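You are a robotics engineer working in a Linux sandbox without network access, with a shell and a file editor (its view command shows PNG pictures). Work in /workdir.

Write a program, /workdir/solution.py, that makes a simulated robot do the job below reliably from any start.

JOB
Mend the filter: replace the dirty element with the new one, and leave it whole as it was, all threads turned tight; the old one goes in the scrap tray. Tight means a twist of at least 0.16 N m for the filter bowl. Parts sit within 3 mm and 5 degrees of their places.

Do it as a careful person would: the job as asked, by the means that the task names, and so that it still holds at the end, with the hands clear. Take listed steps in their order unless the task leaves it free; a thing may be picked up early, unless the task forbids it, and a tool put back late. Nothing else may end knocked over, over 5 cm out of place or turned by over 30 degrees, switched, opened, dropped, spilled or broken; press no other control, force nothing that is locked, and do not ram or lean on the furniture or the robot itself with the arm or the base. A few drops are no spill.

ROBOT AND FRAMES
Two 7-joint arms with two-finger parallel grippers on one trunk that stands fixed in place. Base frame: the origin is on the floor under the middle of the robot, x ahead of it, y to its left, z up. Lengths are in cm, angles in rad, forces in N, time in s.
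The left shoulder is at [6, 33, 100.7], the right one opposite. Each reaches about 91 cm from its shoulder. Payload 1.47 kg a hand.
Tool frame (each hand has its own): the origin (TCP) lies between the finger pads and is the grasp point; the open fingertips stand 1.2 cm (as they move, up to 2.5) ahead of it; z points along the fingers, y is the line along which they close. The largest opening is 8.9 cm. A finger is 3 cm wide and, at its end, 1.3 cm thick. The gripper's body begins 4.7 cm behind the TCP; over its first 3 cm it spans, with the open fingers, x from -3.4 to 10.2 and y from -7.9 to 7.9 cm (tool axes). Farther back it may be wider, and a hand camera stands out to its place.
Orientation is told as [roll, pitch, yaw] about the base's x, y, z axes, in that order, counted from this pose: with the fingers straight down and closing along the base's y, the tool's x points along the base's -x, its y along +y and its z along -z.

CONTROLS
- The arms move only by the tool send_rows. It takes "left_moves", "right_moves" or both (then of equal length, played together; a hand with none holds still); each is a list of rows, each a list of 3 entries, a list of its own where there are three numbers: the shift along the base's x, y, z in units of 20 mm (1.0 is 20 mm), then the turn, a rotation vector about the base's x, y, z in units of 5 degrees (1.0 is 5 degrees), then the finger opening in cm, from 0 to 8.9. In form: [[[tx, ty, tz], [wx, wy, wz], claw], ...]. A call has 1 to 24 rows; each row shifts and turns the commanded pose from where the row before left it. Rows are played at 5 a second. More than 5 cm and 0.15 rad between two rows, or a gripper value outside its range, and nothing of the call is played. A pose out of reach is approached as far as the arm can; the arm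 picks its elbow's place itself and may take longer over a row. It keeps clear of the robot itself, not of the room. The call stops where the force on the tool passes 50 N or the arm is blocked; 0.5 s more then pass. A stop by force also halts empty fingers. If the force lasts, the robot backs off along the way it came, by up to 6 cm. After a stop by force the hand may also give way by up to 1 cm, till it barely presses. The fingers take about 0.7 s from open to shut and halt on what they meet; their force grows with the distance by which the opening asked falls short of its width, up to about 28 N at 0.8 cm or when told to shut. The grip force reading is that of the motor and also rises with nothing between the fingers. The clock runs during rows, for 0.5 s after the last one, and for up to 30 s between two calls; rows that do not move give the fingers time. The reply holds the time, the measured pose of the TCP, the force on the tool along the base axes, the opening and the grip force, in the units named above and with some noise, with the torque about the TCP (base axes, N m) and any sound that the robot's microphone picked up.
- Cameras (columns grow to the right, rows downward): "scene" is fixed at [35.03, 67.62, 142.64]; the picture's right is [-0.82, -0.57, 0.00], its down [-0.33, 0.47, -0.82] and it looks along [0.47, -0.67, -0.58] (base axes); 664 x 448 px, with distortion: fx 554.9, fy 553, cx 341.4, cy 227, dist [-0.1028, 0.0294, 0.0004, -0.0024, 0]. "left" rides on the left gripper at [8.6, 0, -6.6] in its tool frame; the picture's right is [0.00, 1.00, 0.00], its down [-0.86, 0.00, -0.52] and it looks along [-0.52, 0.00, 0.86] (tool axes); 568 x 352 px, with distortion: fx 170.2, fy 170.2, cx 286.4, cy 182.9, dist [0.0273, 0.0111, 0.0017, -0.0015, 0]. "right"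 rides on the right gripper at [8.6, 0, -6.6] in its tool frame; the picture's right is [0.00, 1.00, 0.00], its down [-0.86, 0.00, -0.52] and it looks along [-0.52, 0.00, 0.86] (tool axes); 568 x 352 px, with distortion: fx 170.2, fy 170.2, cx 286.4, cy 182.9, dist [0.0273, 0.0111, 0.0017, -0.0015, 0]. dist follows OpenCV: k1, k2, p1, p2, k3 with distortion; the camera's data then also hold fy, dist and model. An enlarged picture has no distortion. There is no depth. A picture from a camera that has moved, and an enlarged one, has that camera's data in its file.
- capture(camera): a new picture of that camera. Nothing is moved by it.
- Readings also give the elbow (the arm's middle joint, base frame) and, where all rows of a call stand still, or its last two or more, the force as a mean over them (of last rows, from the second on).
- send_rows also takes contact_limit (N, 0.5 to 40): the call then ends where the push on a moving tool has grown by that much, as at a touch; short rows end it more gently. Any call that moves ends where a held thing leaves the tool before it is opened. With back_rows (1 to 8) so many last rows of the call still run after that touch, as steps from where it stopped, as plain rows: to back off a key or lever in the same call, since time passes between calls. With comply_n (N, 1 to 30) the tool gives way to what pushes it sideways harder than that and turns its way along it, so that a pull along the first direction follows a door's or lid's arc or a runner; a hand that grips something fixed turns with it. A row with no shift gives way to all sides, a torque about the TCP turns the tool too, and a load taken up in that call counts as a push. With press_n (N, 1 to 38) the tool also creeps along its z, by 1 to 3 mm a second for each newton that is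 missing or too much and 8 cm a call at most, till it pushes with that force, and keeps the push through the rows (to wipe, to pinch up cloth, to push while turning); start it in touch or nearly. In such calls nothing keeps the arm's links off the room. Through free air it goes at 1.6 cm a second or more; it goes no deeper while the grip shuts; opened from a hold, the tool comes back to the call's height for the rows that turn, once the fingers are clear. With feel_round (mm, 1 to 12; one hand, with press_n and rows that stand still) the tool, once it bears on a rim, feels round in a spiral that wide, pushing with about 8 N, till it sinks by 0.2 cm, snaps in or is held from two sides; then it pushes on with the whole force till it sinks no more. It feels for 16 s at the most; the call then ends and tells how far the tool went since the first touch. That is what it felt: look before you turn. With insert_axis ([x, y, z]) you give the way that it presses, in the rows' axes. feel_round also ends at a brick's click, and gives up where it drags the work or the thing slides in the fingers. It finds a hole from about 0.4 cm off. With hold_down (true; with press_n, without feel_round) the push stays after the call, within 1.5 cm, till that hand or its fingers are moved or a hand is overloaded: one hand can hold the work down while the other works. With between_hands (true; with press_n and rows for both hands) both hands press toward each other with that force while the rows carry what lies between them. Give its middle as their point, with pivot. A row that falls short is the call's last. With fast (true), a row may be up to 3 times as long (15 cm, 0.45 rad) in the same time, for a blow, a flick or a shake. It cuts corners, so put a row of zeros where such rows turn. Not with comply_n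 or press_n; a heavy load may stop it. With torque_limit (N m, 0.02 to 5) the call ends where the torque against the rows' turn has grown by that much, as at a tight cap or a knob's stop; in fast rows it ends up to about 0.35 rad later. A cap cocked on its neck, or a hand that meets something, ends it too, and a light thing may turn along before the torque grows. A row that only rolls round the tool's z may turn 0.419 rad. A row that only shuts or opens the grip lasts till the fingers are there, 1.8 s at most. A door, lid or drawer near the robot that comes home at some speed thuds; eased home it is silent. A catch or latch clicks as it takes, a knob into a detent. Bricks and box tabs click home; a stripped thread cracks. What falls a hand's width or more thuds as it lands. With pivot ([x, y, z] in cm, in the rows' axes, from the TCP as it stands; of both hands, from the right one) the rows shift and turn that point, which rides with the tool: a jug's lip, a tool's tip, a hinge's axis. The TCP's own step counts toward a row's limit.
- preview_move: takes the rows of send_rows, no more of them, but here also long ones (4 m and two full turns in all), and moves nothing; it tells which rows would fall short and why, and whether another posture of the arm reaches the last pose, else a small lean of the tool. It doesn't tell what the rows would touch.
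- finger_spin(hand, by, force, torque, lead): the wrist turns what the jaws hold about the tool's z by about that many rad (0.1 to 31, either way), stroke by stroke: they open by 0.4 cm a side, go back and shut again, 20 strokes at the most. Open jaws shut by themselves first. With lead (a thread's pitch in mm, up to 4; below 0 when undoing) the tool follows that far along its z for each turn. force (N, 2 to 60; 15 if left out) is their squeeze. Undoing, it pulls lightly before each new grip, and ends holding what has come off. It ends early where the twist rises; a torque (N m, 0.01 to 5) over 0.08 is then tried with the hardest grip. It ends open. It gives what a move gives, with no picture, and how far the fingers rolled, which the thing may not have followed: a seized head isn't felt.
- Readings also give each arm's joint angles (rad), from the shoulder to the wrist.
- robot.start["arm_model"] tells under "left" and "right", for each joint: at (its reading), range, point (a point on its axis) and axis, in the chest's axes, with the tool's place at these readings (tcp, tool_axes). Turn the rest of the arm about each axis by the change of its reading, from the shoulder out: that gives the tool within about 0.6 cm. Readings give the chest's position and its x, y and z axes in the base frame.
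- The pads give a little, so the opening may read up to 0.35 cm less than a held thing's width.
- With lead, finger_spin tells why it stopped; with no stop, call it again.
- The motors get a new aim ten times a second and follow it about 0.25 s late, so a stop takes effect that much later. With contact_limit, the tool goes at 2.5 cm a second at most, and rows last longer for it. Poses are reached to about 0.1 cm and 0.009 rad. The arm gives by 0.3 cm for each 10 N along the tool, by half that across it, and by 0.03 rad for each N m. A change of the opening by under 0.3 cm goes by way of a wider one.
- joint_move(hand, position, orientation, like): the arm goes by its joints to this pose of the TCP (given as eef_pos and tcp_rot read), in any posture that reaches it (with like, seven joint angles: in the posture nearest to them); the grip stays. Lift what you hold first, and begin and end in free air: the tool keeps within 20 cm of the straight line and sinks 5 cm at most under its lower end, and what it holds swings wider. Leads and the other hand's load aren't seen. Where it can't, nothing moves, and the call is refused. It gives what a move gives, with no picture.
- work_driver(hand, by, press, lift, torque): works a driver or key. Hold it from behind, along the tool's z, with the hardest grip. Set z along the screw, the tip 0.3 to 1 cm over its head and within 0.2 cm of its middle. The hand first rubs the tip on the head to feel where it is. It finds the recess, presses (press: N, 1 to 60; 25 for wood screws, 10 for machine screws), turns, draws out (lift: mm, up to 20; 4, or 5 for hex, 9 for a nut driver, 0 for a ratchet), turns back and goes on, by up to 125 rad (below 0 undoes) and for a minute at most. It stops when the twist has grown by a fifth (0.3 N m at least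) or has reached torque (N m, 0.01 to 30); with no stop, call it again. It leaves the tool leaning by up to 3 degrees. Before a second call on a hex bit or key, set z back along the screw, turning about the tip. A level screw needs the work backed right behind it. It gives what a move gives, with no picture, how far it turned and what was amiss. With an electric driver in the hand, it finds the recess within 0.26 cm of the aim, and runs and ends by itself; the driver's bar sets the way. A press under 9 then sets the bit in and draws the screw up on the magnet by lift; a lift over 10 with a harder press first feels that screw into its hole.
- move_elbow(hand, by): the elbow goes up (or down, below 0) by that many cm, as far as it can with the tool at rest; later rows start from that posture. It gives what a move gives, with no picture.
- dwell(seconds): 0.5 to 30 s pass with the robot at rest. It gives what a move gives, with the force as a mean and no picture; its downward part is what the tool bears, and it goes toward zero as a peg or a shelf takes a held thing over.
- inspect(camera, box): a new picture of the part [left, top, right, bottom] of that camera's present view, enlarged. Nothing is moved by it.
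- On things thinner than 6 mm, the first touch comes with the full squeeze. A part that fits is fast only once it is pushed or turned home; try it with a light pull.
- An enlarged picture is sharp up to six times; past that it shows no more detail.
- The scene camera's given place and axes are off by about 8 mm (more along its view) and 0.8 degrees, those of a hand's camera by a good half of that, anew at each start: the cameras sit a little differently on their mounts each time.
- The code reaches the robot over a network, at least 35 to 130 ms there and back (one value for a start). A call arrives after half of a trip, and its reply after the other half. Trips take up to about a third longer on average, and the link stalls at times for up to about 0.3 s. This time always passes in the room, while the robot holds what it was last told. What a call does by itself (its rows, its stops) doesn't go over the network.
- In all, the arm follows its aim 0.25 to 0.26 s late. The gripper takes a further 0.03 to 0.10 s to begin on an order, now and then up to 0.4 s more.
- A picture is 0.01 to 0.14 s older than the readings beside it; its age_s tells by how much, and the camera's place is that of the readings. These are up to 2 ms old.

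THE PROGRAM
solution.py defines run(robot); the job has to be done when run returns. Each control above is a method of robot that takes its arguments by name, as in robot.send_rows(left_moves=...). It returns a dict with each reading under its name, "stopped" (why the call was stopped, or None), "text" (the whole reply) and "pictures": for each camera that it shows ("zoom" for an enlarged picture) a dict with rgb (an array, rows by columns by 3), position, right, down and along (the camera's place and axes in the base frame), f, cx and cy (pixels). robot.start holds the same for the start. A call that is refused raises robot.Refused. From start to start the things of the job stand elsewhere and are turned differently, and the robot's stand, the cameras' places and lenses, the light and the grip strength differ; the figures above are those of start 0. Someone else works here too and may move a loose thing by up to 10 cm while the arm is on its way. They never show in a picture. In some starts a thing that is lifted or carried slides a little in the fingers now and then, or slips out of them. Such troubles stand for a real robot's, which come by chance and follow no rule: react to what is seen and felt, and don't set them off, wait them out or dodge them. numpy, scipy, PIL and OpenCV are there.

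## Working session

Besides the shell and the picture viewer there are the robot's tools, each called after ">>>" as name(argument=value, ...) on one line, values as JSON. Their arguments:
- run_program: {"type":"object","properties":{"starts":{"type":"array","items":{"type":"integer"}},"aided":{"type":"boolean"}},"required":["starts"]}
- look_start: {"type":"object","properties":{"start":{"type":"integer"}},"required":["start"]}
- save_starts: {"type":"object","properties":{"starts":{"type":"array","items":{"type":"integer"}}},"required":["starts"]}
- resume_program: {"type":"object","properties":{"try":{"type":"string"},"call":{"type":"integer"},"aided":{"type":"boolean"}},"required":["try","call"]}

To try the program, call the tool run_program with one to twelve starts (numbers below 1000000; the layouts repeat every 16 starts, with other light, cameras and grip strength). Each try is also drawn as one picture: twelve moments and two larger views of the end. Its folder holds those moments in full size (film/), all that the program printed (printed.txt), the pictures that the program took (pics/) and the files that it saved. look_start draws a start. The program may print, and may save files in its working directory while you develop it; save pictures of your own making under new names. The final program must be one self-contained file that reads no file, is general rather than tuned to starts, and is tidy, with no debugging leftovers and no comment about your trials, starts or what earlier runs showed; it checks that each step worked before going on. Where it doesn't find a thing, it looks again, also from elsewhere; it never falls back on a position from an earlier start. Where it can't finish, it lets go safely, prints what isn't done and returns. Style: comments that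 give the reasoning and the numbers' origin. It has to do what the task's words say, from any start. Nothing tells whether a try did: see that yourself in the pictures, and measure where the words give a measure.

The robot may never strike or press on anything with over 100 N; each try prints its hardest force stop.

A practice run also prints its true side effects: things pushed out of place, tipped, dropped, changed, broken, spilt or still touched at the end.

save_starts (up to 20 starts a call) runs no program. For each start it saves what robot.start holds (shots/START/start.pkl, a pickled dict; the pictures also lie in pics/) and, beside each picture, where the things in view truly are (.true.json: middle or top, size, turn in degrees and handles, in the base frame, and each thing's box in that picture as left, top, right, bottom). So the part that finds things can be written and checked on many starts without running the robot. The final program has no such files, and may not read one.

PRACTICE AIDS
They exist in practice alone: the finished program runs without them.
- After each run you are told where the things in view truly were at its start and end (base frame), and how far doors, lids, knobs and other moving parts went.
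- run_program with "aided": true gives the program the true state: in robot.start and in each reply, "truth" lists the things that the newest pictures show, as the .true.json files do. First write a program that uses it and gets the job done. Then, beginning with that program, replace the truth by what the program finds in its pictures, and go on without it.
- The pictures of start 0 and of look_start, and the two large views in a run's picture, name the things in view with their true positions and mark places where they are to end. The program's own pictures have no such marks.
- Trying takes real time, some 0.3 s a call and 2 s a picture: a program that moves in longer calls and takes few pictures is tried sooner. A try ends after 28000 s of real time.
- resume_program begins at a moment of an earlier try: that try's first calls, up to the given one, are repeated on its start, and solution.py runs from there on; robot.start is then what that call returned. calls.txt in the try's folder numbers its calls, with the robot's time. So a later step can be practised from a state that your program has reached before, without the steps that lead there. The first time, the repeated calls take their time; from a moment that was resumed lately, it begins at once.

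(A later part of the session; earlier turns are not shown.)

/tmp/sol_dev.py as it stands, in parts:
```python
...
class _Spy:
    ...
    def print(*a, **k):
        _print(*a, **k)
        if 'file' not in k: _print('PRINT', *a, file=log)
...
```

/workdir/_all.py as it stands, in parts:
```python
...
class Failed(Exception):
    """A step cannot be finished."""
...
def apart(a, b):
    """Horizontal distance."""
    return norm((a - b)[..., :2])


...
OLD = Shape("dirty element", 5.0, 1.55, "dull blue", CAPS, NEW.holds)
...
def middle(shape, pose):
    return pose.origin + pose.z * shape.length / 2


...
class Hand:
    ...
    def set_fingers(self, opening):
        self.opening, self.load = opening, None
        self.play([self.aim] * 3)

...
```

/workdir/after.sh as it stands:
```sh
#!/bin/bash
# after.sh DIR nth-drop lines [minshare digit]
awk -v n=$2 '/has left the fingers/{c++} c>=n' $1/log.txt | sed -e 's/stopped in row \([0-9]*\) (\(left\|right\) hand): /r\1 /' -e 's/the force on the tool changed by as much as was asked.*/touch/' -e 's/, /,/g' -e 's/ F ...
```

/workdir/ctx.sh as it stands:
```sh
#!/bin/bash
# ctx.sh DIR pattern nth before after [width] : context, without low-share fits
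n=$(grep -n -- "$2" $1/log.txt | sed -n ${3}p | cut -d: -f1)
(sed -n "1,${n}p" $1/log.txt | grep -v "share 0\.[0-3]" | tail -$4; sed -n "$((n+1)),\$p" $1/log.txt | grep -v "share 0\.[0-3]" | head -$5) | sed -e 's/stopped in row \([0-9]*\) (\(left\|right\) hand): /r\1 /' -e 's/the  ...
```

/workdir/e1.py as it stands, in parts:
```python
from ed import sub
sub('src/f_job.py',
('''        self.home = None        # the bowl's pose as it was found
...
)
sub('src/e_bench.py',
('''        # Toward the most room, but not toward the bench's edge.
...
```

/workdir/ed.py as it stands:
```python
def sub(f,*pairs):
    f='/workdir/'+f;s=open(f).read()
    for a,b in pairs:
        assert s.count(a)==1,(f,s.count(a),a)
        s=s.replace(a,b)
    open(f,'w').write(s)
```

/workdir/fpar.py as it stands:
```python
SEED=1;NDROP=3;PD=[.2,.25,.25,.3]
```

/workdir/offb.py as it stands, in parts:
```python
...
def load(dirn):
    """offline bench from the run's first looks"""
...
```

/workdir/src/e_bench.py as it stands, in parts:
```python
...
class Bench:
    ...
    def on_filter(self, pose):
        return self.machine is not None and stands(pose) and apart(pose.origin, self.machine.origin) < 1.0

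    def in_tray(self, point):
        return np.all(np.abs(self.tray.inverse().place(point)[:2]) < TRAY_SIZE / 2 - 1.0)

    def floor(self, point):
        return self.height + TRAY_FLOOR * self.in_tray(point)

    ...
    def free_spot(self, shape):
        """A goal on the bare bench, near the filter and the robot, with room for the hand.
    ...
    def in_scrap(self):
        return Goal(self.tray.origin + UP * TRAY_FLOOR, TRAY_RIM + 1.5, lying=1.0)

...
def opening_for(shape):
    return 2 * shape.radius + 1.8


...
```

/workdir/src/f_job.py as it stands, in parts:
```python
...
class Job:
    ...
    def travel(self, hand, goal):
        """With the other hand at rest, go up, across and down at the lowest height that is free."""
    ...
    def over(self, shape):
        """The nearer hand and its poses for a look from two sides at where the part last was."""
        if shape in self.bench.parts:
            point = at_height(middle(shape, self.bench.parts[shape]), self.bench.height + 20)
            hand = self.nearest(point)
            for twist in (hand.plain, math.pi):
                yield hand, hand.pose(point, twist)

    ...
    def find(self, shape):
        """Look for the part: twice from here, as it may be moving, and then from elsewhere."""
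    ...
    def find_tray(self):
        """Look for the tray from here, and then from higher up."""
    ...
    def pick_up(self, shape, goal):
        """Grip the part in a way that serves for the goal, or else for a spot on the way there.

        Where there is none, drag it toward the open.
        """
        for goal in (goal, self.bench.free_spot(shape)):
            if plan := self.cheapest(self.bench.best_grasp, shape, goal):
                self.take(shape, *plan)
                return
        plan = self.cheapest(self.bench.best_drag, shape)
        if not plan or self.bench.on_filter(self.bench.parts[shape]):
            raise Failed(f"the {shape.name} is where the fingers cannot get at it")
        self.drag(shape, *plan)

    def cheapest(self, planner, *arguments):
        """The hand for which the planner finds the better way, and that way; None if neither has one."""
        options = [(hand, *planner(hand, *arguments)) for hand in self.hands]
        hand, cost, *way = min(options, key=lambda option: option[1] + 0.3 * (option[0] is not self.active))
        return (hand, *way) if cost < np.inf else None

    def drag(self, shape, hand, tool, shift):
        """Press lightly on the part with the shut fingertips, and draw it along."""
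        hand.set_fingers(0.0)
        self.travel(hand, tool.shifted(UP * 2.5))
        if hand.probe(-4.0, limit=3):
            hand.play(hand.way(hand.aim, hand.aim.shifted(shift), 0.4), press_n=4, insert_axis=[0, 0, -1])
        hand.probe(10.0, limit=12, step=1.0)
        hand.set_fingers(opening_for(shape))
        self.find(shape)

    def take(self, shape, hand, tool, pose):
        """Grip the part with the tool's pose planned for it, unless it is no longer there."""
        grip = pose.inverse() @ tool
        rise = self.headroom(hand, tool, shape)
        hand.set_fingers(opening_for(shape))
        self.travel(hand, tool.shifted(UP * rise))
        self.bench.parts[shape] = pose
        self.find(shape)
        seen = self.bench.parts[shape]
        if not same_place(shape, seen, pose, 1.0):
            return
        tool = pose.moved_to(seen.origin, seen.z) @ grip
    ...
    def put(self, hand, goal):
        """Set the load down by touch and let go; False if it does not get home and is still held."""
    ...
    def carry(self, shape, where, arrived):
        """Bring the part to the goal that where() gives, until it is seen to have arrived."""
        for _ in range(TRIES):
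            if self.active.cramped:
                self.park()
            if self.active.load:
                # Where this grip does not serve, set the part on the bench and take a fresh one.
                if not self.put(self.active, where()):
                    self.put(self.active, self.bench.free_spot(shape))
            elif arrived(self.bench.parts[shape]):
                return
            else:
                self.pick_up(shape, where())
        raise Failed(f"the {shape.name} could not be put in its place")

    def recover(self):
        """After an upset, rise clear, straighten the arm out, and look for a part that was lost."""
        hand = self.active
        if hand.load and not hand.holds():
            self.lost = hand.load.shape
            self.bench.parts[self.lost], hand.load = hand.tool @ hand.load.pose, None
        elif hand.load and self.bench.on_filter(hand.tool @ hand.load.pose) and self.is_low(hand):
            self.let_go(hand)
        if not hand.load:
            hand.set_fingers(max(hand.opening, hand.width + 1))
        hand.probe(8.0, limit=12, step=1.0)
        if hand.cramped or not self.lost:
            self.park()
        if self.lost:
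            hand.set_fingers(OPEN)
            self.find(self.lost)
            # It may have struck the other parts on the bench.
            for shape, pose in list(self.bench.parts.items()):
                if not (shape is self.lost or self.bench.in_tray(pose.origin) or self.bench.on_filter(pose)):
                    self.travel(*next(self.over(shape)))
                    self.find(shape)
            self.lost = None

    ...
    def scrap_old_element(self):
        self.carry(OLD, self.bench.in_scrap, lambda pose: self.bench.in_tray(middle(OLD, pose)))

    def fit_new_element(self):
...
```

```bash
cd /workdir; python3 sumr.py 'runs/025*' | cut -c1-200; ./after.sh runs/025_start26 2 120 4 190
```

```text
025_start22 spots 38 miss 9 lowest hit 0.59 top miss 0.40 load [0.86, 0.97, 0.96, 0.76, 0.32, 0.78, 0.61] slid [[-0.0, 0.0, 5.5], [-0.0, 0.0, 5.5]] q0 1.1 q6 2.76 F 4 Tz 0.25 ['the bowl has left the f
025_start23 spots 24 miss 6 lowest hit 0.60 top miss 0.40 load [0.85] slid [[0.0, 0.0, 0.5]] q0 2.1 q6 2.85 F 6 Tz 0.72 ['the bowl has left the fingers', 'the dirty element has left the fingers', 'sto
025_start26 spots 94 miss 53 lowest hit 0.62 top miss 0.50 load [0.55, 0.91] slid [] q0 1.6 q6 2.77 F 6 Tz 0.08 ['the bowl has left the fingers', '183:>> heard: thud', 'the dirty element has left the 
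025_start27 spots 170 miss 157 lowest hit 0.51 top miss 0.49 load None slid [] q0 0.9 q6 2.77 F 6 Tz 0.06 ['103:>> heard: thud, thud, thud', 'the bowl has left the fingers', 'stopped, as the bowl was 
025_start28 spots 36 miss 1 lowest hit 0.65 top miss 0.03 load [0.64, 0.99, 0.64, 0.81] slid [] q0 1.1 q6 2.84 F 5 Tz 0.26 ['the dirty element has left the fingers', '148:>> heard: thud', 'the new ele
025_start29 spots 204 miss 180 lowest hit 0.62 top miss 0.49 load [0.96, 0.99, 0.9, 0.95] slid [[-0.1, 0.0, 0.3], [-0.0, -0.1, 2.3]] q0 1.2 q6 2.78 F 4 Tz 0.06 ['87:>> heard: thud', 'the bowl has left
025_start30 spots 65 miss 31 lowest hit 0.65 top miss 0.45 load [0.85, 0.82, 0.94, 0.8, 0.81] slid [[-0.0, 0.0, 1.1], [-0.2, -0.0, 0.3]] q0 1.0 q6 2.79 F 5 Tz 0.29 ['the bowl has left the fingers', '1
025_start31 spots 236 miss 197 lowest hit 0.51 top miss 0.49 load [0.73, 0.93, 0.83, 0.99] slid [[-0.1, 0.0, 0.5]] q0 1.7 q6 2.75 F 6 Tz 0.05 ['97:>> heard: thud', 'the bowl has left the fingers', '26
PRINT the dirty element has left the fingers
184 315.3 l persist/recover/set_fingers 3 [68.16,-4.38,90.27] [0.0,0.241,3.049] w 1.01 q [0.707,0.072,1.014,0.445]  
185 319.1 l persist/recover/probe 8 [68.29,-4.2,98.1] [0.0,0.241,3.049] w 1.01 q [0.681,0.065,1.232,0.436]  
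186 320.9 l persist/recover/set_fingers 3 [68.29,-4.21,98.09] [0.0,0.241,3.048] w 8.87 q [0.681,0.065,1.232,0.435]  
   FIT 55 spot dirty element left share 0.81 [76.24,25.97,76.24] tilt 0.9 err [12.04,29.97,0.64] (90,94.0) 
   FIT 59 spot dirty element left share 0.91 [64.28,-4.12,75.7] tilt 90.0 err [0.08,-0.12,0.1] (90,94.0) 
195 331.7 l recover/travel/move 24 [61.89,1.46,98.05] [0.0,-0.011,0.012] w 8.87 q [0.333,-0.18,1.381,-2.525]  
196 332.4 l recover/travel/move 1 [61.55,1.86,98.03] [-0.002,-0.002,-0.112] w 8.87 q [0.311,-0.185,1.382,-2.648]  
197 333.4 l recover/travel/move 2 [61.6,1.89,93.94] [0.002,-0.004,-0.111] w 8.87 q [0.298,-0.195,1.269,-2.639]  
   FIT 61 spot bowl left share 0.83 [61.53,1.83,78.64] tilt 0.0 err [0.03,-0.07,0.14] (0,-126.0) 
201 337.6 l recover/travel/move 8 [76.37,25.56,94.18] [-0.016,-0.045,0.295] w 8.87 q [0.045,-0.161,1.485,-2.695]  
202 338.3 l recover/travel/move 1 [76.37,25.52,94.18] [-0.016,-0.045,0.293] w 8.87 q [0.045,-0.161,1.484,-2.695]  
   FIT 63 spot new element left share 0.94 [76.42,25.59,76.51] tilt 0.0 err [0.12,-0.01,0.01] (0,71.0) 
206 344.7 l pick_up/drag/set_fingers 3 [76.37,25.52,94.18] [-0.016,-0.045,0.293] w 0.02 q [0.045,-0.161,1.484,-2.695]  
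207 349.1 l drag/travel/move 19 [63.3,-4.96,93.74] [0.0,-0.005,2.297] w 0.02 q [0.607,0.038,1.47,-0.272]  
208 350.6 l drag/travel/move 3 [63.44,-5.03,82.18] [0.003,0.0,2.293] w 0.02 q [0.634,0.084,1.161,-0.3]  
209 352.5 l pick_up/drag/probe 8 [63.44,-4.9,79.93] [0.003,0.0,2.293] w 0.02 q [0.63,0.082,1.11,-0.302] STOP r7 touch
210 355.7 l carry/pick_up/drag 13 [67.65,-2.6,79.9] [0.003,0.005,2.293] w 0.02 q [0.557,0.082,1.225,-0.354]  
211 360.6 l pick_up/drag/probe 10 [67.47,-2.55,89.55] [-0.005,0.019,2.294] w 0.02 q [0.552,0.07,1.415,-0.346]  
212 362.2 l pick_up/drag/set_fingers 3 [67.47,-2.55,89.55] [-0.005,0.021,2.294] w 4.96 q [0.552,0.07,1.415,-0.346]  
   FIT 65 spot dirty element left share 0.95 [64.38,-3.6,75.57] tilt 90.0 err [0.08,-0.1,0.07] (90,102.0) 
216 368.4 l pick_up/drag/set_fingers 3 [67.47,-2.55,89.55] [-0.005,0.021,2.294] w 0.0 q [0.552,0.07,1.415,-0.346]  
217 369.5 l drag/travel/move 2 [63.02,-4.27,89.6] [0.0,-0.005,2.047] w 0.0 q [0.6,0.028,1.304,-0.527]  
218 370.7 l drag/travel/move 2 [63.09,-4.26,81.78] [0.0,-0.005,2.045] w 0.0 q [0.597,0.024,1.127,-0.527]  
219 372.6 l pick_up/drag/probe 8 [63.18,-4.16,79.43] [-0.002,-0.005,2.045] w 0.0 q [0.593,0.023,1.08,-0.529] STOP r7 touch
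220 375.6 l carry/pick_up/drag 12 [67.47,-1.75,79.44] [0.0,-0.003,2.045] w 0.0 q [0.527,0.024,1.197,-0.59]  
221 380.2 l pick_up/drag/probe 10 [67.36,-1.77,89.44] [-0.002,-0.003,2.045] w 0.0 q [0.524,0.016,1.452,-0.585]  
222 381.8 l pick_up/drag/set_fingers 3 [67.36,-1.77,89.45] [-0.002,-0.003,2.045] w 4.89 q [0.524,0.016,1.454,-0.585]  
   FIT 71 spot dirty element left share 0.81 [66.19,-2.91,75.5] tilt 90.0 err [0.09,-0.01,0.0] (90,102.0) 
230 392.0 r pick_up/drag/set_fingers 3 [41.95,-32.99,105.68] [0.002,-0.002,-0.401] w 0.01 q [0.201,-0.066,1.367,-2.676]  
231 393.8 l park/travel/move 5 [67.47,-1.83,105.64] [-0.119,0.17,2.037] w 4.89 q [0.524,0.005,1.47,-0.581]  
232 397.4 l park/travel/move 11 [42.17,33.0,105.35] [-0.002,-0.004,2.557] w 4.89 q [0.272,-0.093,1.363,-0.496]  
233 401.4 l travel/park/unfold 0 [41.97,33.0,105.75] [-0.002,-0.002,0.401] w 4.89 q [0.185,-0.061,1.368,-2.681]  
234 404.8 r drag/travel/move 10 [64.85,-2.79,105.58] [0.046,-0.028,-0.578] w 0.01 q [0.461,-0.028,1.637,-2.08]  
235 406.7 r drag/travel/move 6 [65.16,-2.96,81.98] [-0.002,-0.004,-0.576] w 0.01 q [0.45,-0.031,1.056,-2.079]  
236 408.8 r pick_up/drag/probe 8 [65.05,-2.89,79.44] [0.0,-0.005,-0.578] w 0.01 q [0.449,-0.037,1.002,-2.073] STOP r7 touch
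237 411.9 r carry/pick_up/drag 12 [69.81,-2.97,79.42] [0.0,-0.003,-0.578] w 0.01 q [0.422,-0.04,1.18,-2.108]  
238 416.5 r pick_up/drag/probe 10 [69.73,-2.91,89.25] [0.0,-0.005,-0.578] w 0.01 q [0.424,-0.047,1.422,-2.108]  
239 418.8 r pick_up/drag/set_fingers 3 [69.75,-2.87,89.31] [0.0,-0.005,-0.578] w 4.86 q [0.424,-0.047,1.422,-2.108]  
   FIT 73 spot dirty element right share 0.86 [67.37,-2.72,75.74] tilt 90.0 err [-0.13,-0.02,0.24] (90,102.0) 
243 427.1 r pick_up/drag/set_fingers 3 [69.75,-2.88,89.27] [0.0,-0.005,-0.576] w 0.0 q [0.424,-0.047,1.422,-2.108]  
244 428.0 r drag/travel/move 1 [66.05,-2.65,89.34] [0.004,0.002,-0.578] w 0.0 q [0.429,-0.045,1.253,-2.075]  
245 428.9 r drag/travel/move 2 [66.08,-2.76,82.27] [0.002,0.003,-0.578] w 0.0 q [0.421,-0.056,1.096,-2.072]  
246 431.0 r pick_up/drag/probe 8 [66.11,-2.67,79.41] [0.002,0.003,-0.578] w 0.0 q [0.421,-0.063,1.044,-2.068] STOP r7 touch
247 434.0 r carry/pick_up/drag 12 [70.86,-2.65,79.43] [0.0,0.004,-0.578] w 0.0 q [0.41,-0.065,1.267,-2.107]  
248 438.6 r pick_up/drag/probe 10 [70.75,-2.53,89.35] [0.035,-0.014,-0.578] w 0.0 q [0.408,-0.068,1.4,-2.105]  
249 440.1 r pick_up/drag/set_fingers 3 [70.77,-2.56,89.35] [0.031,-0.023,-0.578] w 4.89 q [0.412,-0.073,1.393,-2.101]  
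   FIT 80 spot dirty element right share 0.99 [68.92,-2.61,75.51] tilt 90.0 err [-0.18,-0.11,0.01] (90,102.0) 
258 453.0 r pick_up/drag/set_fingers 3 [70.77,-2.56,89.34] [0.031,-0.023,-0.578] w 0.0 q [0.412,-0.073,1.393,-2.101]  
259 454.4 r drag/travel/move 4 [67.77,-2.01,89.16] [0.0,-0.005,-0.059] w 0.0 q [0.382,-0.141,1.325,-2.56]  
260 455.5 r drag/travel/move 2 [68.02,-2.13,82.01] [0.0,-0.005,-0.061] w 0.0 q [0.37,-0.157,1.166,-2.55]  
261 457.4 r pick_up/drag/probe 8 [67.86,-2.07,79.41] [0.0,-0.005,-0.063] w 0.0 q [0.368,-0.164,1.11,-2.543] STOP r7 touch
262 460.4 r carry/pick_up/drag 12 [72.03,-4.48,79.29] [0.0,-0.005,-0.061] w 0.0 q [0.351,-0.162,1.274,-2.621]  
263 465.0 r pick_up/drag/probe 10 [71.93,-4.45,89.34] [0.021,-0.04,-0.063] w 0.0 q [0.349,-0.161,1.405,-2.625]  
264 466.6 r pick_up/drag/set_fingers 3 [71.96,-4.47,89.34] [0.021,-0.04,-0.063] w 4.93 q [0.347,-0.161,1.405,-2.625]  
   FIT 82 spot dirty element right share 1.00 [70.18,-2.81,75.69] tilt 90.0 err [-0.22,-0.01,0.19] (90,102.0) 
268 474.2 r pick_up/drag/set_fingers 3 [71.96,-4.47,89.34] [0.021,-0.04,-0.063] w 0.01 q [0.347,-0.161,1.405,-2.625]  
269 479.8 r drag/travel/move 24 [70.86,-3.34,89.29] [-0.099,0.241,-3.131] w 0.01 q [0.651,0.278,0.881,0.265]  
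270 481.5 r drag/travel/move 5 [70.52,-2.95,89.23] [-0.26,0.154,2.505] w 0.01 q [0.744,0.379,0.817,0.852]  
271 482.4 r drag/travel/move 2 [70.79,-3.14,82.49] [-0.26,0.154,2.506] w 0.01 q [0.716,0.415,0.684,0.819]  
272 484.4 r pick_up/drag/probe 8 [70.57,-2.99,79.7] [-0.258,0.154,2.506] w 0.01 q [0.71,0.429,0.634,0.812] STOP r7 touch
273 487.3 r carry/pick_up/drag 12 [65.67,-2.97,79.34] [-0.258,0.154,2.506] w 0.01 q [0.792,0.429,0.513,0.817]  
274 491.9 r pick_up/drag/probe 10 [65.67,-2.96,89.34] [-0.26,0.154,2.506] w 0.01 q [0.836,0.333,0.712,0.885]  
275 493.5 r pick_up/drag/set_fingers 3 [65.67,-2.99,89.34] [-0.26,0.154,2.506] w 4.91 q [0.836,0.333,0.712,0.885]  
   FIT 84 spot dirty element right share 0.89 [69.68,-2.77,75.62] tilt 90.0 err [-0.12,0.03,0.02] (90,106.0) 
279 500.8 r pick_up/drag/set_fingers 3 [65.67,-2.99,89.34] [-0.26,0.154,2.506] w 0.04 q [0.836,0.333,0.712,0.885]  
280 502.1 r drag/travel/move 3 [70.93,-2.64,89.52] [-0.035,0.016,2.526] w 0.04 q [0.553,0.337,1.44,0.96]  
281 503.1 r drag/travel/move 2 [70.75,-3.02,82.25] [-0.005,-0.004,2.531] w 0.04 q [0.565,0.339,1.314,0.934]  
282 505.2 r pick_up/drag/probe 8 [70.94,-2.84,79.43] [-0.005,-0.004,2.531] w 0.04 q [0.564,0.34,1.272,0.937] STOP r7 touch
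283 508.1 r carry/pick_up/drag 12 [66.21,-2.89,79.43] [-0.007,0.0,2.531] w 0.04 q [0.691,0.339,1.058,0.909]  
284 512.7 r pick_up/drag/probe 10 [66.17,-2.88,89.22] [-0.005,-0.002,2.531] w 0.04 q [0.679,0.295,1.269,0.939]  
285 514.3 r pick_up/drag/set_fingers 3 [66.17,-2.88,89.22] [-0.005,-0.003,2.531] w 4.86 q [0.679,0.295,1.269,0.939]  
   FIT 91 spot dirty element right share 0.96 [67.75,-2.51,75.66] tilt 90.0 err [-0.05,0.09,0.16] (90,106.0) 
294 526.8 r pick_up/drag/set_fingers 3 [66.17,-2.88,89.22] [-0.005,-0.003,2.531] w 0.0 q [0.679,0.295,1.269,0.939]  
295 528.1 r drag/travel/move 3 [65.68,-2.77,89.21] [-0.258,0.146,2.543] w 0.0 q [0.789,0.314,0.716,0.857]  
296 529.2 r drag/travel/move 2 [65.79,-2.97,81.57] [-0.257,0.145,2.543] w 0.0 q [0.749,0.37,0.562,0.813]  
297 531.1 r pick_up/drag/probe 8 [65.72,-2.72,79.58] [-0.257,0.145,2.543] w 0.0 q [0.74,0.382,0.525,0.808] STOP r6 touch
298 534.1 r carry/pick_up/drag 12 [70.52,-2.79,79.72] [-0.255,0.143,2.543] w 0.0 q [0.658,0.375,0.641,0.801]  
299 538.7 r pick_up/drag/probe 10 [70.7,-2.63,89.62] [-0.255,0.143,2.543] w 0.0 q [0.674,0.314,0.84,0.852]  
300 540.2 r pick_up/drag/set_fingers 3 [70.7,-2.62,89.62] [-0.255,0.143,2.543] w 4.93 q [0.672,0.314,0.84,0.85]  
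   FIT 97 spot dirty element right share 0.50 [74.21,9.59,75.82] tilt 84.1 err [4.41,11.89,0.32] (90,106.0) 
   FIT 98 spot dirty element right share 0.93 [69.62,-2.3,75.49] tilt 90.0 err [-0.18,-0.0,-0.01] (90,106.0) 
309 551.8 r pick_up/drag/set_fingers 3 [70.7,-2.63,89.62] [-0.255,0.143,2.543] w 0.02 q [0.672,0.314,0.84,0.85]  
310 557.3 r drag/travel/move 24 [70.78,-2.24,89.52] [0.036,-0.018,-0.733] w 0.02 q [0.386,-0.162,1.415,-1.92]  
311 558.0 r drag/travel/move 1 [70.85,-2.3,89.63] [0.037,-0.018,-0.602] w 0.02 q [0.377,-0.175,1.422,-2.049]  
312 559.0 r drag/travel/move 2 [70.72,-1.88,81.77] [0.002,0.0,-0.604] w 0.02 q [0.386,-0.183,1.337,-2.037]  
313 561.0 r pick_up/drag/probe 8 [70.88,-2.19,79.42] [0.0,0.002,-0.604] w 0.02 q [0.375,-0.187,1.286,-2.039] STOP r7 touch
314 564.0 r carry/pick_up/drag 12 [66.08,-2.19,79.42] [0.002,-0.002,-0.604] w 0.02 q [0.342,-0.194,1.052,-1.97]  
315 568.6 r pick_up/drag/probe 10 [66.0,-2.23,89.16] [0.002,0.002,-0.604] w 0.02 q [0.34,-0.178,1.264,-1.983]  
316 570.1 r pick_up/drag/set_fingers 3 [66.03,-2.27,89.14] [0.0,0.002,-0.604] w 4.92 q [0.34,-0.178,1.265,-1.984]  
   FIT 104 spot dirty element right share 1.00 [67.52,-2.29,75.46] tilt 90.0 err [0.02,0.01,-0.04] (90,106.0) 
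324 581.0 r pick_up/drag/set_fingers 3 [66.03,-2.27,89.14] [0.0,0.0,-0.604] w 0.0 q [0.34,-0.178,1.265,-1.984]  
325 581.8 r drag/travel/move 1 [66.42,-1.77,89.1] [-0.005,0.003,-0.571] w 0.0 q [0.353,-0.187,1.302,-2.012]  
326 582.8 r drag/travel/move 2 [66.64,-1.52,81.75] [-0.005,0.003,-0.572] w 0.0 q [0.347,-0.204,1.148,-2.0]  
327 584.8 r pick_up/drag/probe 8 [66.39,-1.69,79.46] [-0.005,0.003,-0.571] w 0.0 q [0.342,-0.211,1.089,-1.993] STOP r7 touch
328 587.7 r carry/pick_up/drag 12 [70.58,-4.13,79.4] [-0.005,0.005,-0.571] w 0.0 q [0.325,-0.208,1.223,-2.075]  
329 592.5 r pick_up/drag/probe 10 [70.52,-4.15,89.29] [0.005,0.0,-0.572] w 0.0 q [0.34,-0.197,1.442,-2.091]  
330 594.1 r pick_up/drag/set_fingers 3 [70.48,-4.1,89.29] [0.005,0.0,-0.57] w 4.95 q [0.34,-0.197,1.44,-2.089]  
   FIT 110 spot dirty element right share 0.97 [69.3,-2.28,75.49] tilt 90.0 err [-0.1,-0.08,-0.11] (90,106.0) 
338 606.6 r pick_up/drag/set_fingers 3 [70.48,-4.1,89.29] [0.005,0.0,-0.57] w 0.0 q [0.34,-0.197,1.44,-2.089]  
339 612.1 r drag/travel/move 24 [67.65,-2.19,89.26] [-0.234,0.171,2.665] w 0.0 q [0.656,0.213,0.757,0.796]  
340 612.9 r drag/travel/move 1 [67.57,-2.17,89.33] [-0.259,0.146,2.54] w 0.0 q [0.679,0.23,0.745,0.915]  
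341 614.0 r drag/travel/move 2 [67.86,-2.2,81.87] [-0.259,0.148,2.541] w 0.0 q [0.675,0.295,0.6,0.867]  
342 615.9 r pick_up/drag/probe 8 [67.52,-2.12,79.55] [-0.258,0.15,2.542] w 0.0 q [0.672,0.304,0.55,0.86] STOP r7 touch
343 618.9 r carry/pick_up/drag 12 [71.68,-4.47,79.49] [-0.257,0.148,2.541] w 0.0 q [0.579,0.309,0.628,0.81]  
344 623.5 r pick_up/drag/probe 10 [71.83,-4.44,89.71] [-0.259,0.15,2.541] w 0.0 q [0.592,0.26,0.829,0.85]  
345 625.0 r pick_up/drag/set_fingers 3 [71.83,-4.43,89.7] [-0.259,0.148,2.541] w 4.95 q [0.592,0.26,0.829,0.85]  
   FIT 112 spot dirty element right share 0.98 [70.95,-2.43,75.55] tilt 90.0 err [-0.15,0.07,0.05] (90,106.0) 
349 631.5 r pick_up/drag/set_fingers 3 [71.83,-4.43,89.7] [-0.259,0.148,2.541] w 0.01 q [0.592,0.26,0.829,0.85]  
350 633.2 r drag/travel/move 5 [71.58,-2.75,89.58] [-0.304,-0.003,2.002] w 0.01 q [0.681,0.339,0.84,1.396]  
351 634.2 r drag/travel/move 2 [71.62,-2.71,82.28] [-0.304,-0.003,2.004] w 0.01 q [0.667,0.372,0.693,1.368]  
352 636.2 r pick_up/drag/probe 8 [71.56,-2.71,79.53] [-0.302,-0.002,2.002] w 0.01 q [0.658,0.384,0.646,1.36] STOP r7 touch
353 639.2 r carry/pick_up/drag 12 [66.86,-2.65,79.74] [-0.307,0.0,2.002] w 0.01 q [0.738,0.386,0.527,1.365]  
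354 643.8 r pick_up/drag/probe 10 [66.8,-2.83,89.34] [-0.307,0.0,2.002] w 0.01 q [0.773,0.309,0.716,1.417]  
355 645.4 r pick_up/drag/set_fingers 3 [66.81,-2.81,89.38] [-0.3,0.002,2.002] w 4.83 q [0.773,0.305,0.733,1.421]  
   FIT 119 spot dirty element right share 0.97 [69.24,-2.59,75.56] tilt 90.0 err [-0.06,0.01,-0.04] (90,107.0) 
364 655.5 r pick_up/drag/set_fingers 3 [66.81,-2.81,89.39] [-0.3,0.002,2.002] w 0.01 q [0.773,0.305,0.733,1.421]  
365 657.1 r drag/travel/move 5 [67.56,-2.38,89.41] [-0.26,0.15,2.538] w 0.01 q [0.674,0.222,0.74,0.916]  
366 658.2 r drag/travel/move 2 [67.72,-2.57,81.71] [-0.26,0.148,2.536] w 0.01 q [0.648,0.26,0.583,0.887]  
367 660.0 r pick_up/drag/probe 8 [67.58,-2.3,79.53] [-0.26,0.148,2.536] w 0.01 q [0.646,0.267,0.541,0.885] STOP r6 touch
```

View /workdir/runs/025_start26/film.png

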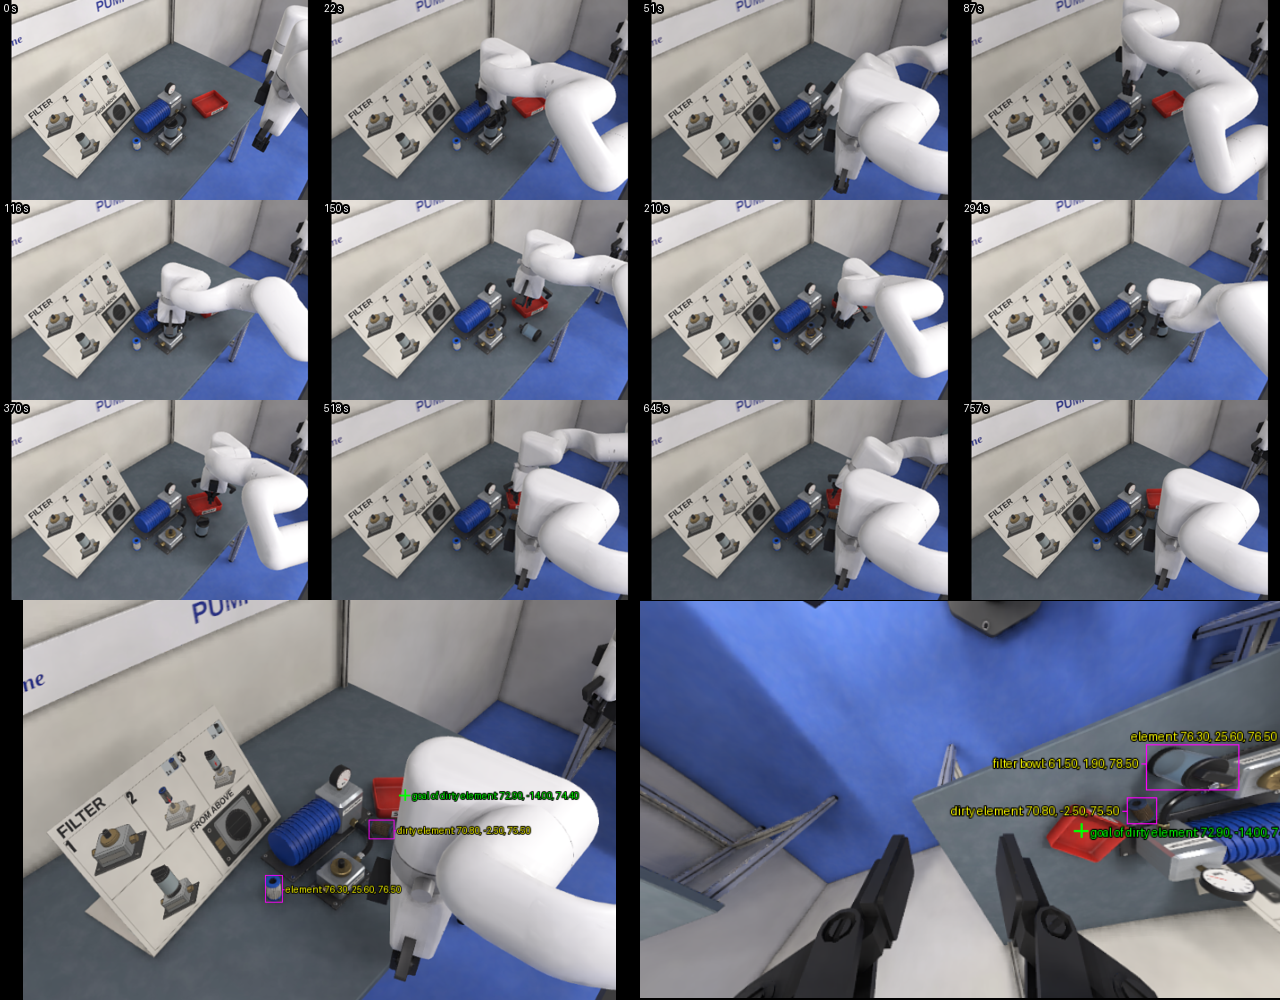

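```bash
cd /workdir && python3 - <<'EOF'
import pickle
D=pickle.load(open('runs/025_start26/data.pkl','rb'))
last=None
for i,d in enumerate(D):
    if d['who']=='look':
        t=d['all'].get('scrap tray') or d['all'].get('filter scrap')
        t2=d['all'].get('filter scrap')
        s=(t and (t['centre'],t['yaw']), t2 and (t2.get('centre'),t2.get('yaw')))
        if s!=last: print(i,d['clock'],d['side'],d['tool'][0].round(1),s)
        last=s
EOF
./ctx.sh runs/025_start26 "DROP scrap" 1 14 3 200
```

```text
0 5.6 left [ 57.   19.9 106. ] (([67.9, -13.8, 75.7], -107.0), (None, -107.0))
64 363.2 left [67.5 -2.6 89.6] (([70.2, -12.2, 75.7], -119.0), (None, -119.0))
66 382.8 left [67.4 -1.8 89.4] (([70.3, -12.3, 75.7], -120.0), (None, -120.0))
72 419.9 right [69.8 -2.9 89.3] (([71.3, -12.8, 75.7], -127.0), (None, -127.0))
74 441.2 right [70.8 -2.6 89.3] (([71.7, -12.9, 75.7], -129.0), (None, -129.0))
81 467.6 right [72.  -4.5 89.3] (([72.9, -14.0, 75.7], -136.0), (None, -136.0))
   FIT 48 spot bowl left share 0.81 [61.53,1.86,78.42] tilt 0.0 err [0.03,-0.04,-0.08] (0,-126.0) 
PRINT done: take the bowl off
168 294.3 l pick_up/take/set_fingers 3 [61.25,2.44,86.84] [0.002,-0.516,-1.278] F [-0.1,0.0,0.1] w 4.91 q [0.707,0.901,0.698,1.639]  
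169 295.1 l take/travel/move 1 [61.15,2.28,88.57] [0.002,-0.516,-1.279] F [0.0,0.4,-0.3] w 4.91 q [0.719,0.866,0.721,1.677]  
170 298.8 l take/travel/move 15 [68.66,14.12,88.48] [-0.003,0.296,-2.354] F [-0.5,-0.5,0.6] w 4.91 q [0.756,0.054,0.937,1.117]  
   FIT 50 spot dirty element left share 0.99 [68.5,13.83,81.93] tilt 0.2 err [-0.0,-0.17,-0.07] (0,-90.0) 
174 301.0 l take/travel/move 1 [68.56,13.98,88.51] [0.005,0.297,-2.353] F [-0.2,-0.2,-0.2] w 4.91 q [0.759,0.056,0.927,1.119]  
175 301.8 l take/travel/move 1 [68.54,13.95,88.4] [0.005,0.297,-2.353] F [-0.4,-0.9,-0.1] w 4.91 q [0.759,0.056,0.925,1.121]  
176 304.4 l pick_up/take/probe 10 [68.48,13.94,83.65] [0.003,0.295,-2.353] F [-0.5,0.0,0.4] w 4.91 q [0.749,0.07,0.824,1.131]  
   FIT 52 spot dirty element left share 0.77 [68.47,13.81,81.83] tilt 0.3 err [-0.03,-0.19,-0.17] (0,-90.0) 
180 307.3 l take/grip/set_fingers 3 [68.48,13.93,83.68] [0.005,0.297,-2.353] F [0.0,0.3,0.2] w 2.98 q [0.749,0.07,0.824,1.131]  
181 308.6 l pick_up/take/probe 4 [68.58,13.97,85.68] [0.005,0.297,-2.353] F [-0.1,-0.4,-0.3] w 2.98 q [0.749,0.063,0.867,1.127]  
182 310.4 l hover/travel/move 2 [68.54,14.1,90.03] [0.004,0.295,-2.353] F [-1.2,-0.3,-0.2] w 2.98 q [0.754,0.044,0.96,1.119]  
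DROP scrap_old_element row 6 of 12 ['move','play']
183 314.0 l hover/travel/move 11 [68.16,-4.38,90.27] [0.0,0.241,3.049] F [0.3,0.3,0.5] w 0.01 q [0.707,0.072,1.014,0.445]  >> heard: thud
PRINT the dirty element has left the fingers
184 315.3 l persist/recover/set_fingers 3 [68.16,-4.38,90.27] [0.0,0.241,3.049] F [-0.7,-0.2,0.3] w 1.01 q [0.707,0.072,1.014,0.445]  
```

```bash
cd /workdir && cat > e2.py <<'EOF'
from ed import sub
sub('src/e_bench.py',
('''    def floor(self, point):
''','''    def loose(self, but):
        """The other parts that are on the bench."""
        return [shape for shape, pose in self.parts.items()
                if not (shape is but or self.in_tray(middle(shape, pose)) or self.on_filter(pose))]

    def floor(self, point):
'''))
sub('src/f_job.py',
('''        Where there is none, drag it toward the open.
        """
        for goal in (goal, self.bench.free_spot(shape)):
            if plan := self.cheapest(self.bench.best_grasp, shape, goal):
                self.take(shape, *plan)
                return
        plan = self.cheapest(self.bench.best_drag, shape)
        if not plan or self.bench.on_filter(self.bench.parts[shape]):
            raise Failed(f"the {shape.name} is where the fingers cannot get at it")
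        self.drag(shape, *plan)
''','''        Where there is none, take up a part that is in the way, or drag this one toward the open.
        """
        bench = self.bench
        centre = middle(shape, bench.parts[shape])
        # A free spot is at least 9 cm from any other part.
        near = [part for part in bench.loose(shape) if apart(middle(part, bench.parts[part]), centre) < 8.5]
        if self.take(shape, goal) or any(self.take(part, bench.free_spot(part)) for part in (shape, *near)):
            return
        plan = self.cheapest(bench.best_drag, shape)
        if not plan or bench.on_filter(bench.parts[shape]):
            raise Failed(f"the {shape.name} is where the fingers cannot get at it")
        self.drag(shape, *plan)
'''),
('''        hand.set_fingers(opening_for(shape))
        self.find(shape)

    def take(self, shape, hand, tool, pose):
        """Grip the part with the tool's pose planned for it, unless it is no longer there."""
''','''        hand.set_fingers(opening_for(shape))
        self.find(shape)
        self.find_tray()

    def take(self, shape, goal):
        """Try for a grip on the part that serves for the goal; False if there is none to try."""
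        plan = self.cheapest(self.bench.best_grasp, shape, goal)
        if plan:
            self.grip(shape, *plan)
        return bool(plan)

    def grip(self, shape, hand, tool, pose):
        """Grip the part with the tool's pose planned for it, unless it is no longer there."""
'''),
('''            if self.active.load:
                # Where this grip does not serve, set the part on the bench and take a fresh one.
                if not self.put(self.active, where()):
                    self.put(self.active, self.bench.free_spot(shape))
''','''            if load := self.active.load:
                # Where this grip does not serve, or it is another part, set that on the bench.
                if not (load.shape is shape and self.put(self.active, where())):
                    self.put(self.active, self.bench.free_spot(load.shape))
'''),
('''            # It may have struck the other parts on the bench.
            for shape, pose in list(self.bench.parts.items()):
                if not (shape is self.lost or self.bench.in_tray(pose.origin) or self.bench.on_filter(pose)):
                    self.travel(*next(self.over(shape)))
                    self.find(shape)
''','''            # It may have struck the other things on the bench.
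            self.find_tray()
            for shape in self.bench.loose(self.lost):
                self.travel(*next(self.over(shape)))
                self.find(shape)
'''),
('''        self.carry(OLD, self.bench.in_scrap, lambda pose: self.bench.in_tray(middle(OLD, pose)))
''','''        def in_tray(pose):
            return self.bench.in_tray(middle(OLD, pose))

        if not self.active.load and in_tray(self.bench.parts[OLD]):
            # It has fallen in, and may lie anyhow: set it down properly, if the fingers can get at it.
            self.take(OLD, self.bench.in_scrap())
        self.carry(OLD, self.bench.in_scrap, in_tray)
'''))
EOF
python3 e2.py && ./build.sh fpar.py fault.py tail.py && grep -n "put/probe\|'take'\|take" tail.py fault.py sumr.py | cut -c1-120
```

```text
1624 solution.py
fault.py:8:        steps = rng.choice(['take_bowl_off', 'scrap_old_element', 'fit_new_element', 'put_bowl_on'], NDROP, r
fault.py:13:    step = next((s for s in st if s in ('take_bowl_off', 'scrap_old_element', 'fit_new_element', 'put_bowl_o
sumr.py:18:            if 'STOP' in m[6] and not m[2].endswith('put/probe'): odd.append(m[1]+':'+m[2].split('/',1)[-1]+'
```

>>> run_program(starts=[22,26,25,48,34,35,36,37], aided=true)

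```text
start 22: the program ran to its end; ended at 672 s after 504 calls; force stops 0; side effects: none; picture: runs/026_start22/film.png
truly, at the start (base frame, cm): element middle [70.6, 14.0, 76.5], turned 18.0 degrees; filter bowl middle [68.5, 4.0, 83.0], turned -90.0 degrees; dirty element middle [68.5, 4.0, 82.0], turned -90.0 degrees; filter scrap top [61.9, -14.6, 74.4], turned -113.0 degrees; scrap tray middle [61.9, -14.6, 75.7], turned -113.0 degrees
truly, at the end (base frame, cm): element middle [68.6, 4.0, 82.0], turned 103.0 degrees; filter bowl middle [86.9, 17.5, 76.6], turned -10.0 degrees; dirty element middle [61.7, -14.6, 76.9], turned -154.0 degrees; filter scrap top [62.0, -14.6, 74.4], turned -113.0 degrees; scrap tray middle [62.0, -14.6, 75.7], turned -113.0 degrees
done: find the parts
done: take the bowl off
the dirty element has left the fingers
done: put the dirty element in the scrap tray
the left hand did not get where it was sent
done: fit the new element
the bowl has left the fingers
stopped, as the bowl was not found. Not done: screw the bowl on tight

start 26: the program ran to its end; ended at 663 s after 516 calls; force stops 0; side effects: filter bowl on the floor; picture: runs/026_start26/film.png
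truly, at the start (base frame, cm): element middle [76.3, 25.6, 76.5], turned 71.0 degrees; filter bowl middle [68.5, 14.0, 83.0], turned -90.0 degrees; dirty element middle [68.5, 14.0, 82.0], turned -90.0 degrees; filter scrap top [67.9, -13.8, 74.4], turned -107.0 degrees; scrap tray middle [67.9, -13.8, 75.7], turned -107.0 degrees
truly, at the end (base frame, cm): element middle [68.6, 14.0, 82.0], turned 75.0 degrees; filter bowl middle [38.2, 15.5, 2.7], turned -20.0 degrees; dirty element middle [68.2, -13.6, 76.9], turned -93.0 degrees; filter scrap top [68.0, -13.8, 74.4], turned -107.0 degrees; scrap tray middle [68.0, -13.8, 75.7], turned -107.0 degrees
done: find the parts
the bowl has left the fingers
done: take the bowl off
the dirty element has left the fingers
done: put the dirty element in the scrap tray
done: fit the new element
the bowl has left the fingers
stopped, as the bowl was not found. Not done: screw the bowl on tight

start 25: the program ran to its end; ended at 489 s after 333 calls; force stops 0; side effects: none; picture: runs/026_start25/film.png
truly, at the start (base frame, cm): element middle [77.0, 27.3, 76.5], turned -43.0 degrees; filter bowl middle [68.5, 4.0, 83.0], turned -90.0 degrees; dirty element middle [68.5, 4.0, 82.0], turned -90.0 degrees; filter scrap top [61.8, -16.1, 74.4], turned -93.0 degrees; plastic cup middle [35.0, 78.0, 90.8], turned -81.0 degrees; plastic cup middle [22.0, 78.0, 90.8], turned -90.0 degrees; cup stack middle [35.0, 78.0, 87.7], turned -81.0 degrees; cup stack middle [22.0, 78.0, 87.7], turned -90.0 degrees; plastic cup middle [35.0, 91.0, 90.8], turned -63.0 degrees; cup stack middle [35.0, 91.0, 87.7], turned -63.0 degrees; cup stack middle [22.0, 91.0, 87.7], turned -72.0 degrees;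 duct tape middle [55.0, 85.0, 82.4], turned 0.0 degrees; scrap tray middle [61.8, -16.1, 75.7], turned -93.0 degrees
truly, at the end (base frame, cm): element middle [68.5, 4.1, 82.0], turned -51.0 degrees; filter bowl middle [68.5, 4.0, 83.0], turned -96.0 degrees; dirty element middle [62.0, -16.1, 76.9], turned -117.0 degrees; filter scrap top [61.8, -16.1, 74.4], turned -93.0 degrees; scrap tray middle [61.8, -16.1, 75.7], turned -93.0 degrees
done: find the parts
the bowl has left the fingers
done: take the bowl off
the dirty element has left the fingers
done: put the dirty element in the scrap tray
the new element has left the fingers
done: fit the new element
the bowl was turned down with 0.59 N m
done: screw the bowl on tight

start 48: the program ran to its end; ended at 351 s after 295 calls; force stops 0; side effects: filter bowl on the floor; picture: runs/026_start48/film.png
truly, at the start (base frame, cm): element middle [72.9, 20.5, 76.5], turned 51.0 degrees; filter bowl middle [68.5, 4.0, 83.0], turned -90.0 degrees; dirty element middle [68.5, 4.0, 82.0], turned -90.0 degrees; filter scrap top [62.3, -18.3, 74.4], turned -122.0 degrees; scrap tray middle [62.3, -18.3, 75.7], turned -122.0 degrees
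truly, at the end (base frame, cm): element middle [72.9, 20.5, 76.5], turned 51.0 degrees; dirty element middle [68.5, 4.0, 82.0], turned -90.0 degrees; filter scrap top [62.3, -18.3, 74.4], turned -122.0 degrees; scrap tray middle [62.3, -18.3, 75.7], turned -122.0 degrees
done: find the parts
the bowl has left the fingers
stopped, as the bowl was not found. Not done: take the bowl off; put the dirty element in the scrap tray; fit the new element; screw the bowl on tight

start 34: the program ran to its end; ended at 522 s after 425 calls; force stops 0; side effects: filter bowl on the floor; filter old was dropped, not set down; picture: runs/026_start34/film.png
truly, at the start (base frame, cm): element middle [55.7, 18.1, 76.5], turned 82.0 degrees; filter bowl middle [68.5, 4.0, 83.0], turned -90.0 degrees; dirty element middle [68.5, 4.0, 82.0], turned -90.0 degrees; filter scrap top [60.8, -19.1, 74.4], turned -61.0 degrees; scrap tray middle [60.8, -19.1, 75.7], turned -61.0 degrees
truly, at the end (base frame, cm): element middle [68.5, 4.1, 82.0], turned 74.0 degrees; filter bowl middle [19.2, 18.9, 2.6], turned 49.0 degrees; dirty element middle [60.0, -14.6, 76.0], turned 119.0 degrees; filter scrap top [60.8, -19.1, 74.4], turned -61.0 degrees; scrap tray middle [60.8, -19.1, 75.7], turned -61.0 degrees
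done: find the parts
done: take the bowl off
the dirty element has left the fingers
done: put the dirty element in the scrap tray
done: fit the new element
the bowl has left the fingers
stopped, as the bowl was not found. Not done: screw the bowl on tight

start 35: the program ran to its end; ended at 663 s after 512 calls; force stops 0; side effects: filter old was dropped, not set down; picture: runs/026_start35/film.png
truly, at the start (base frame, cm): element middle [74.7, 17.4, 76.5], turned -155.0 degrees; filter bowl middle [68.5, 9.0, 83.0], turned -90.0 degrees; dirty element middle [68.5, 9.0, 82.0], turned -90.0 degrees; filter scrap top [67.0, -20.7, 74.4], turned -95.0 degrees; scrap tray middle [67.0, -20.7, 75.7], turned -95.0 degrees
truly, at the end (base frame, cm): element middle [68.5, 9.0, 82.0], turned -175.0 degrees; filter bowl middle [68.5, 9.0, 83.0], turned -90.0 degrees; dirty element middle [65.8, -4.5, 76.5], turned -108.0 degrees; filter scrap top [67.0, -20.7, 74.4], turned -95.0 degrees; scrap tray middle [67.0, -20.7, 75.7], turned -95.0 degrees
done: find the parts
the bowl has left the fingers
done: take the bowl off
the dirty element has left the fingers
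done: put the dirty element in the scrap tray
done: fit the new element
the bowl has left the fingers
the bowl was turned down with 0.36 N m
done: screw the bowl on tight

start 36: the program ran to its end; ended at 486 s after 315 calls; force stops 0; side effects: none; picture: runs/026_start36/film.png
truly, at the start (base frame, cm): element middle [70.4, 29.2, 76.5], turned -156.0 degrees; filter bowl middle [68.5, 14.0, 83.0], turned -90.0 degrees; dirty element middle [68.5, 14.0, 82.0], turned -90.0 degrees; filter scrap top [63.1, -8.5, 74.4], turned -81.0 degrees; plastic cup middle [35.0, 88.0, 90.8], turned -81.0 degrees; plastic cup middle [22.0, 88.0, 90.8], turned -90.0 degrees; cup stack middle [35.0, 88.0, 87.7], turned -81.0 degrees; cup stack middle [22.0, 88.0, 87.7], turned -90.0 degrees; scrap tray middle [63.1, -8.5, 75.7], turned -81.0 degrees; plastic cup middle [35.0, 101.0, 90.8], turned -63.0 degrees; cup stack middle [35.0, 101.0, 87.7], turned -63.0 degrees
truly, at the end (base frame, cm): element middle [68.5, 14.0, 82.0], turned -75.0 degrees; filter bowl middle [68.5, 14.0, 83.0], turned -101.0 degrees; dirty element middle [62.9, -8.6, 76.9], turned -161.0 degrees; filter scrap top [63.1, -8.5, 74.4], turned -81.0 degrees; scrap tray middle [63.1, -8.5, 75.7], turned -81.0 degrees
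done: find the parts
done: take the bowl off
the dirty element has left the fingers
done: put the dirty element in the scrap tray
the new element has left the fingers
done: fit the new element
the bowl has left the fingers
the bowl was turned down with 0.28 N m
done: screw the bowl on tight

start 37: the program ran to its end; ended at 613 s after 486 calls; force stops 0; side effects: filter bowl on the floor; picture: runs/026_start37/film.png
truly, at the start (base frame, cm): element middle [73.5, 13.4, 76.5], turned -32.0 degrees; filter bowl middle [68.5, 4.0, 83.0], turned -90.0 degrees; dirty element middle [68.5, 4.0, 82.0], turned -90.0 degrees; filter scrap top [61.1, -13.6, 74.4], turned -110.0 degrees; scrap tray middle [61.1, -13.6, 75.7], turned -110.0 degrees
truly, at the end (base frame, cm): element middle [68.6, 4.0, 82.0], turned -46.0 degrees; filter bowl middle [36.8, -30.6, 2.7], turned 144.0 degrees; dirty element middle [61.6, -13.5, 76.9], turned 87.0 degrees; filter scrap top [61.4, -13.7, 74.4], turned -111.0 degrees; scrap tray middle [61.4, -13.7, 75.7], turned -111.0 degrees
done: find the parts
the bowl has left the fingers
done: take the bowl off
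the dirty element has left the fingers
done: put the dirty element in the scrap tray
done: fit the new element
the bowl has left the fingers
stopped, as the bowl was not found. Not done: screw the bowl on tight
```

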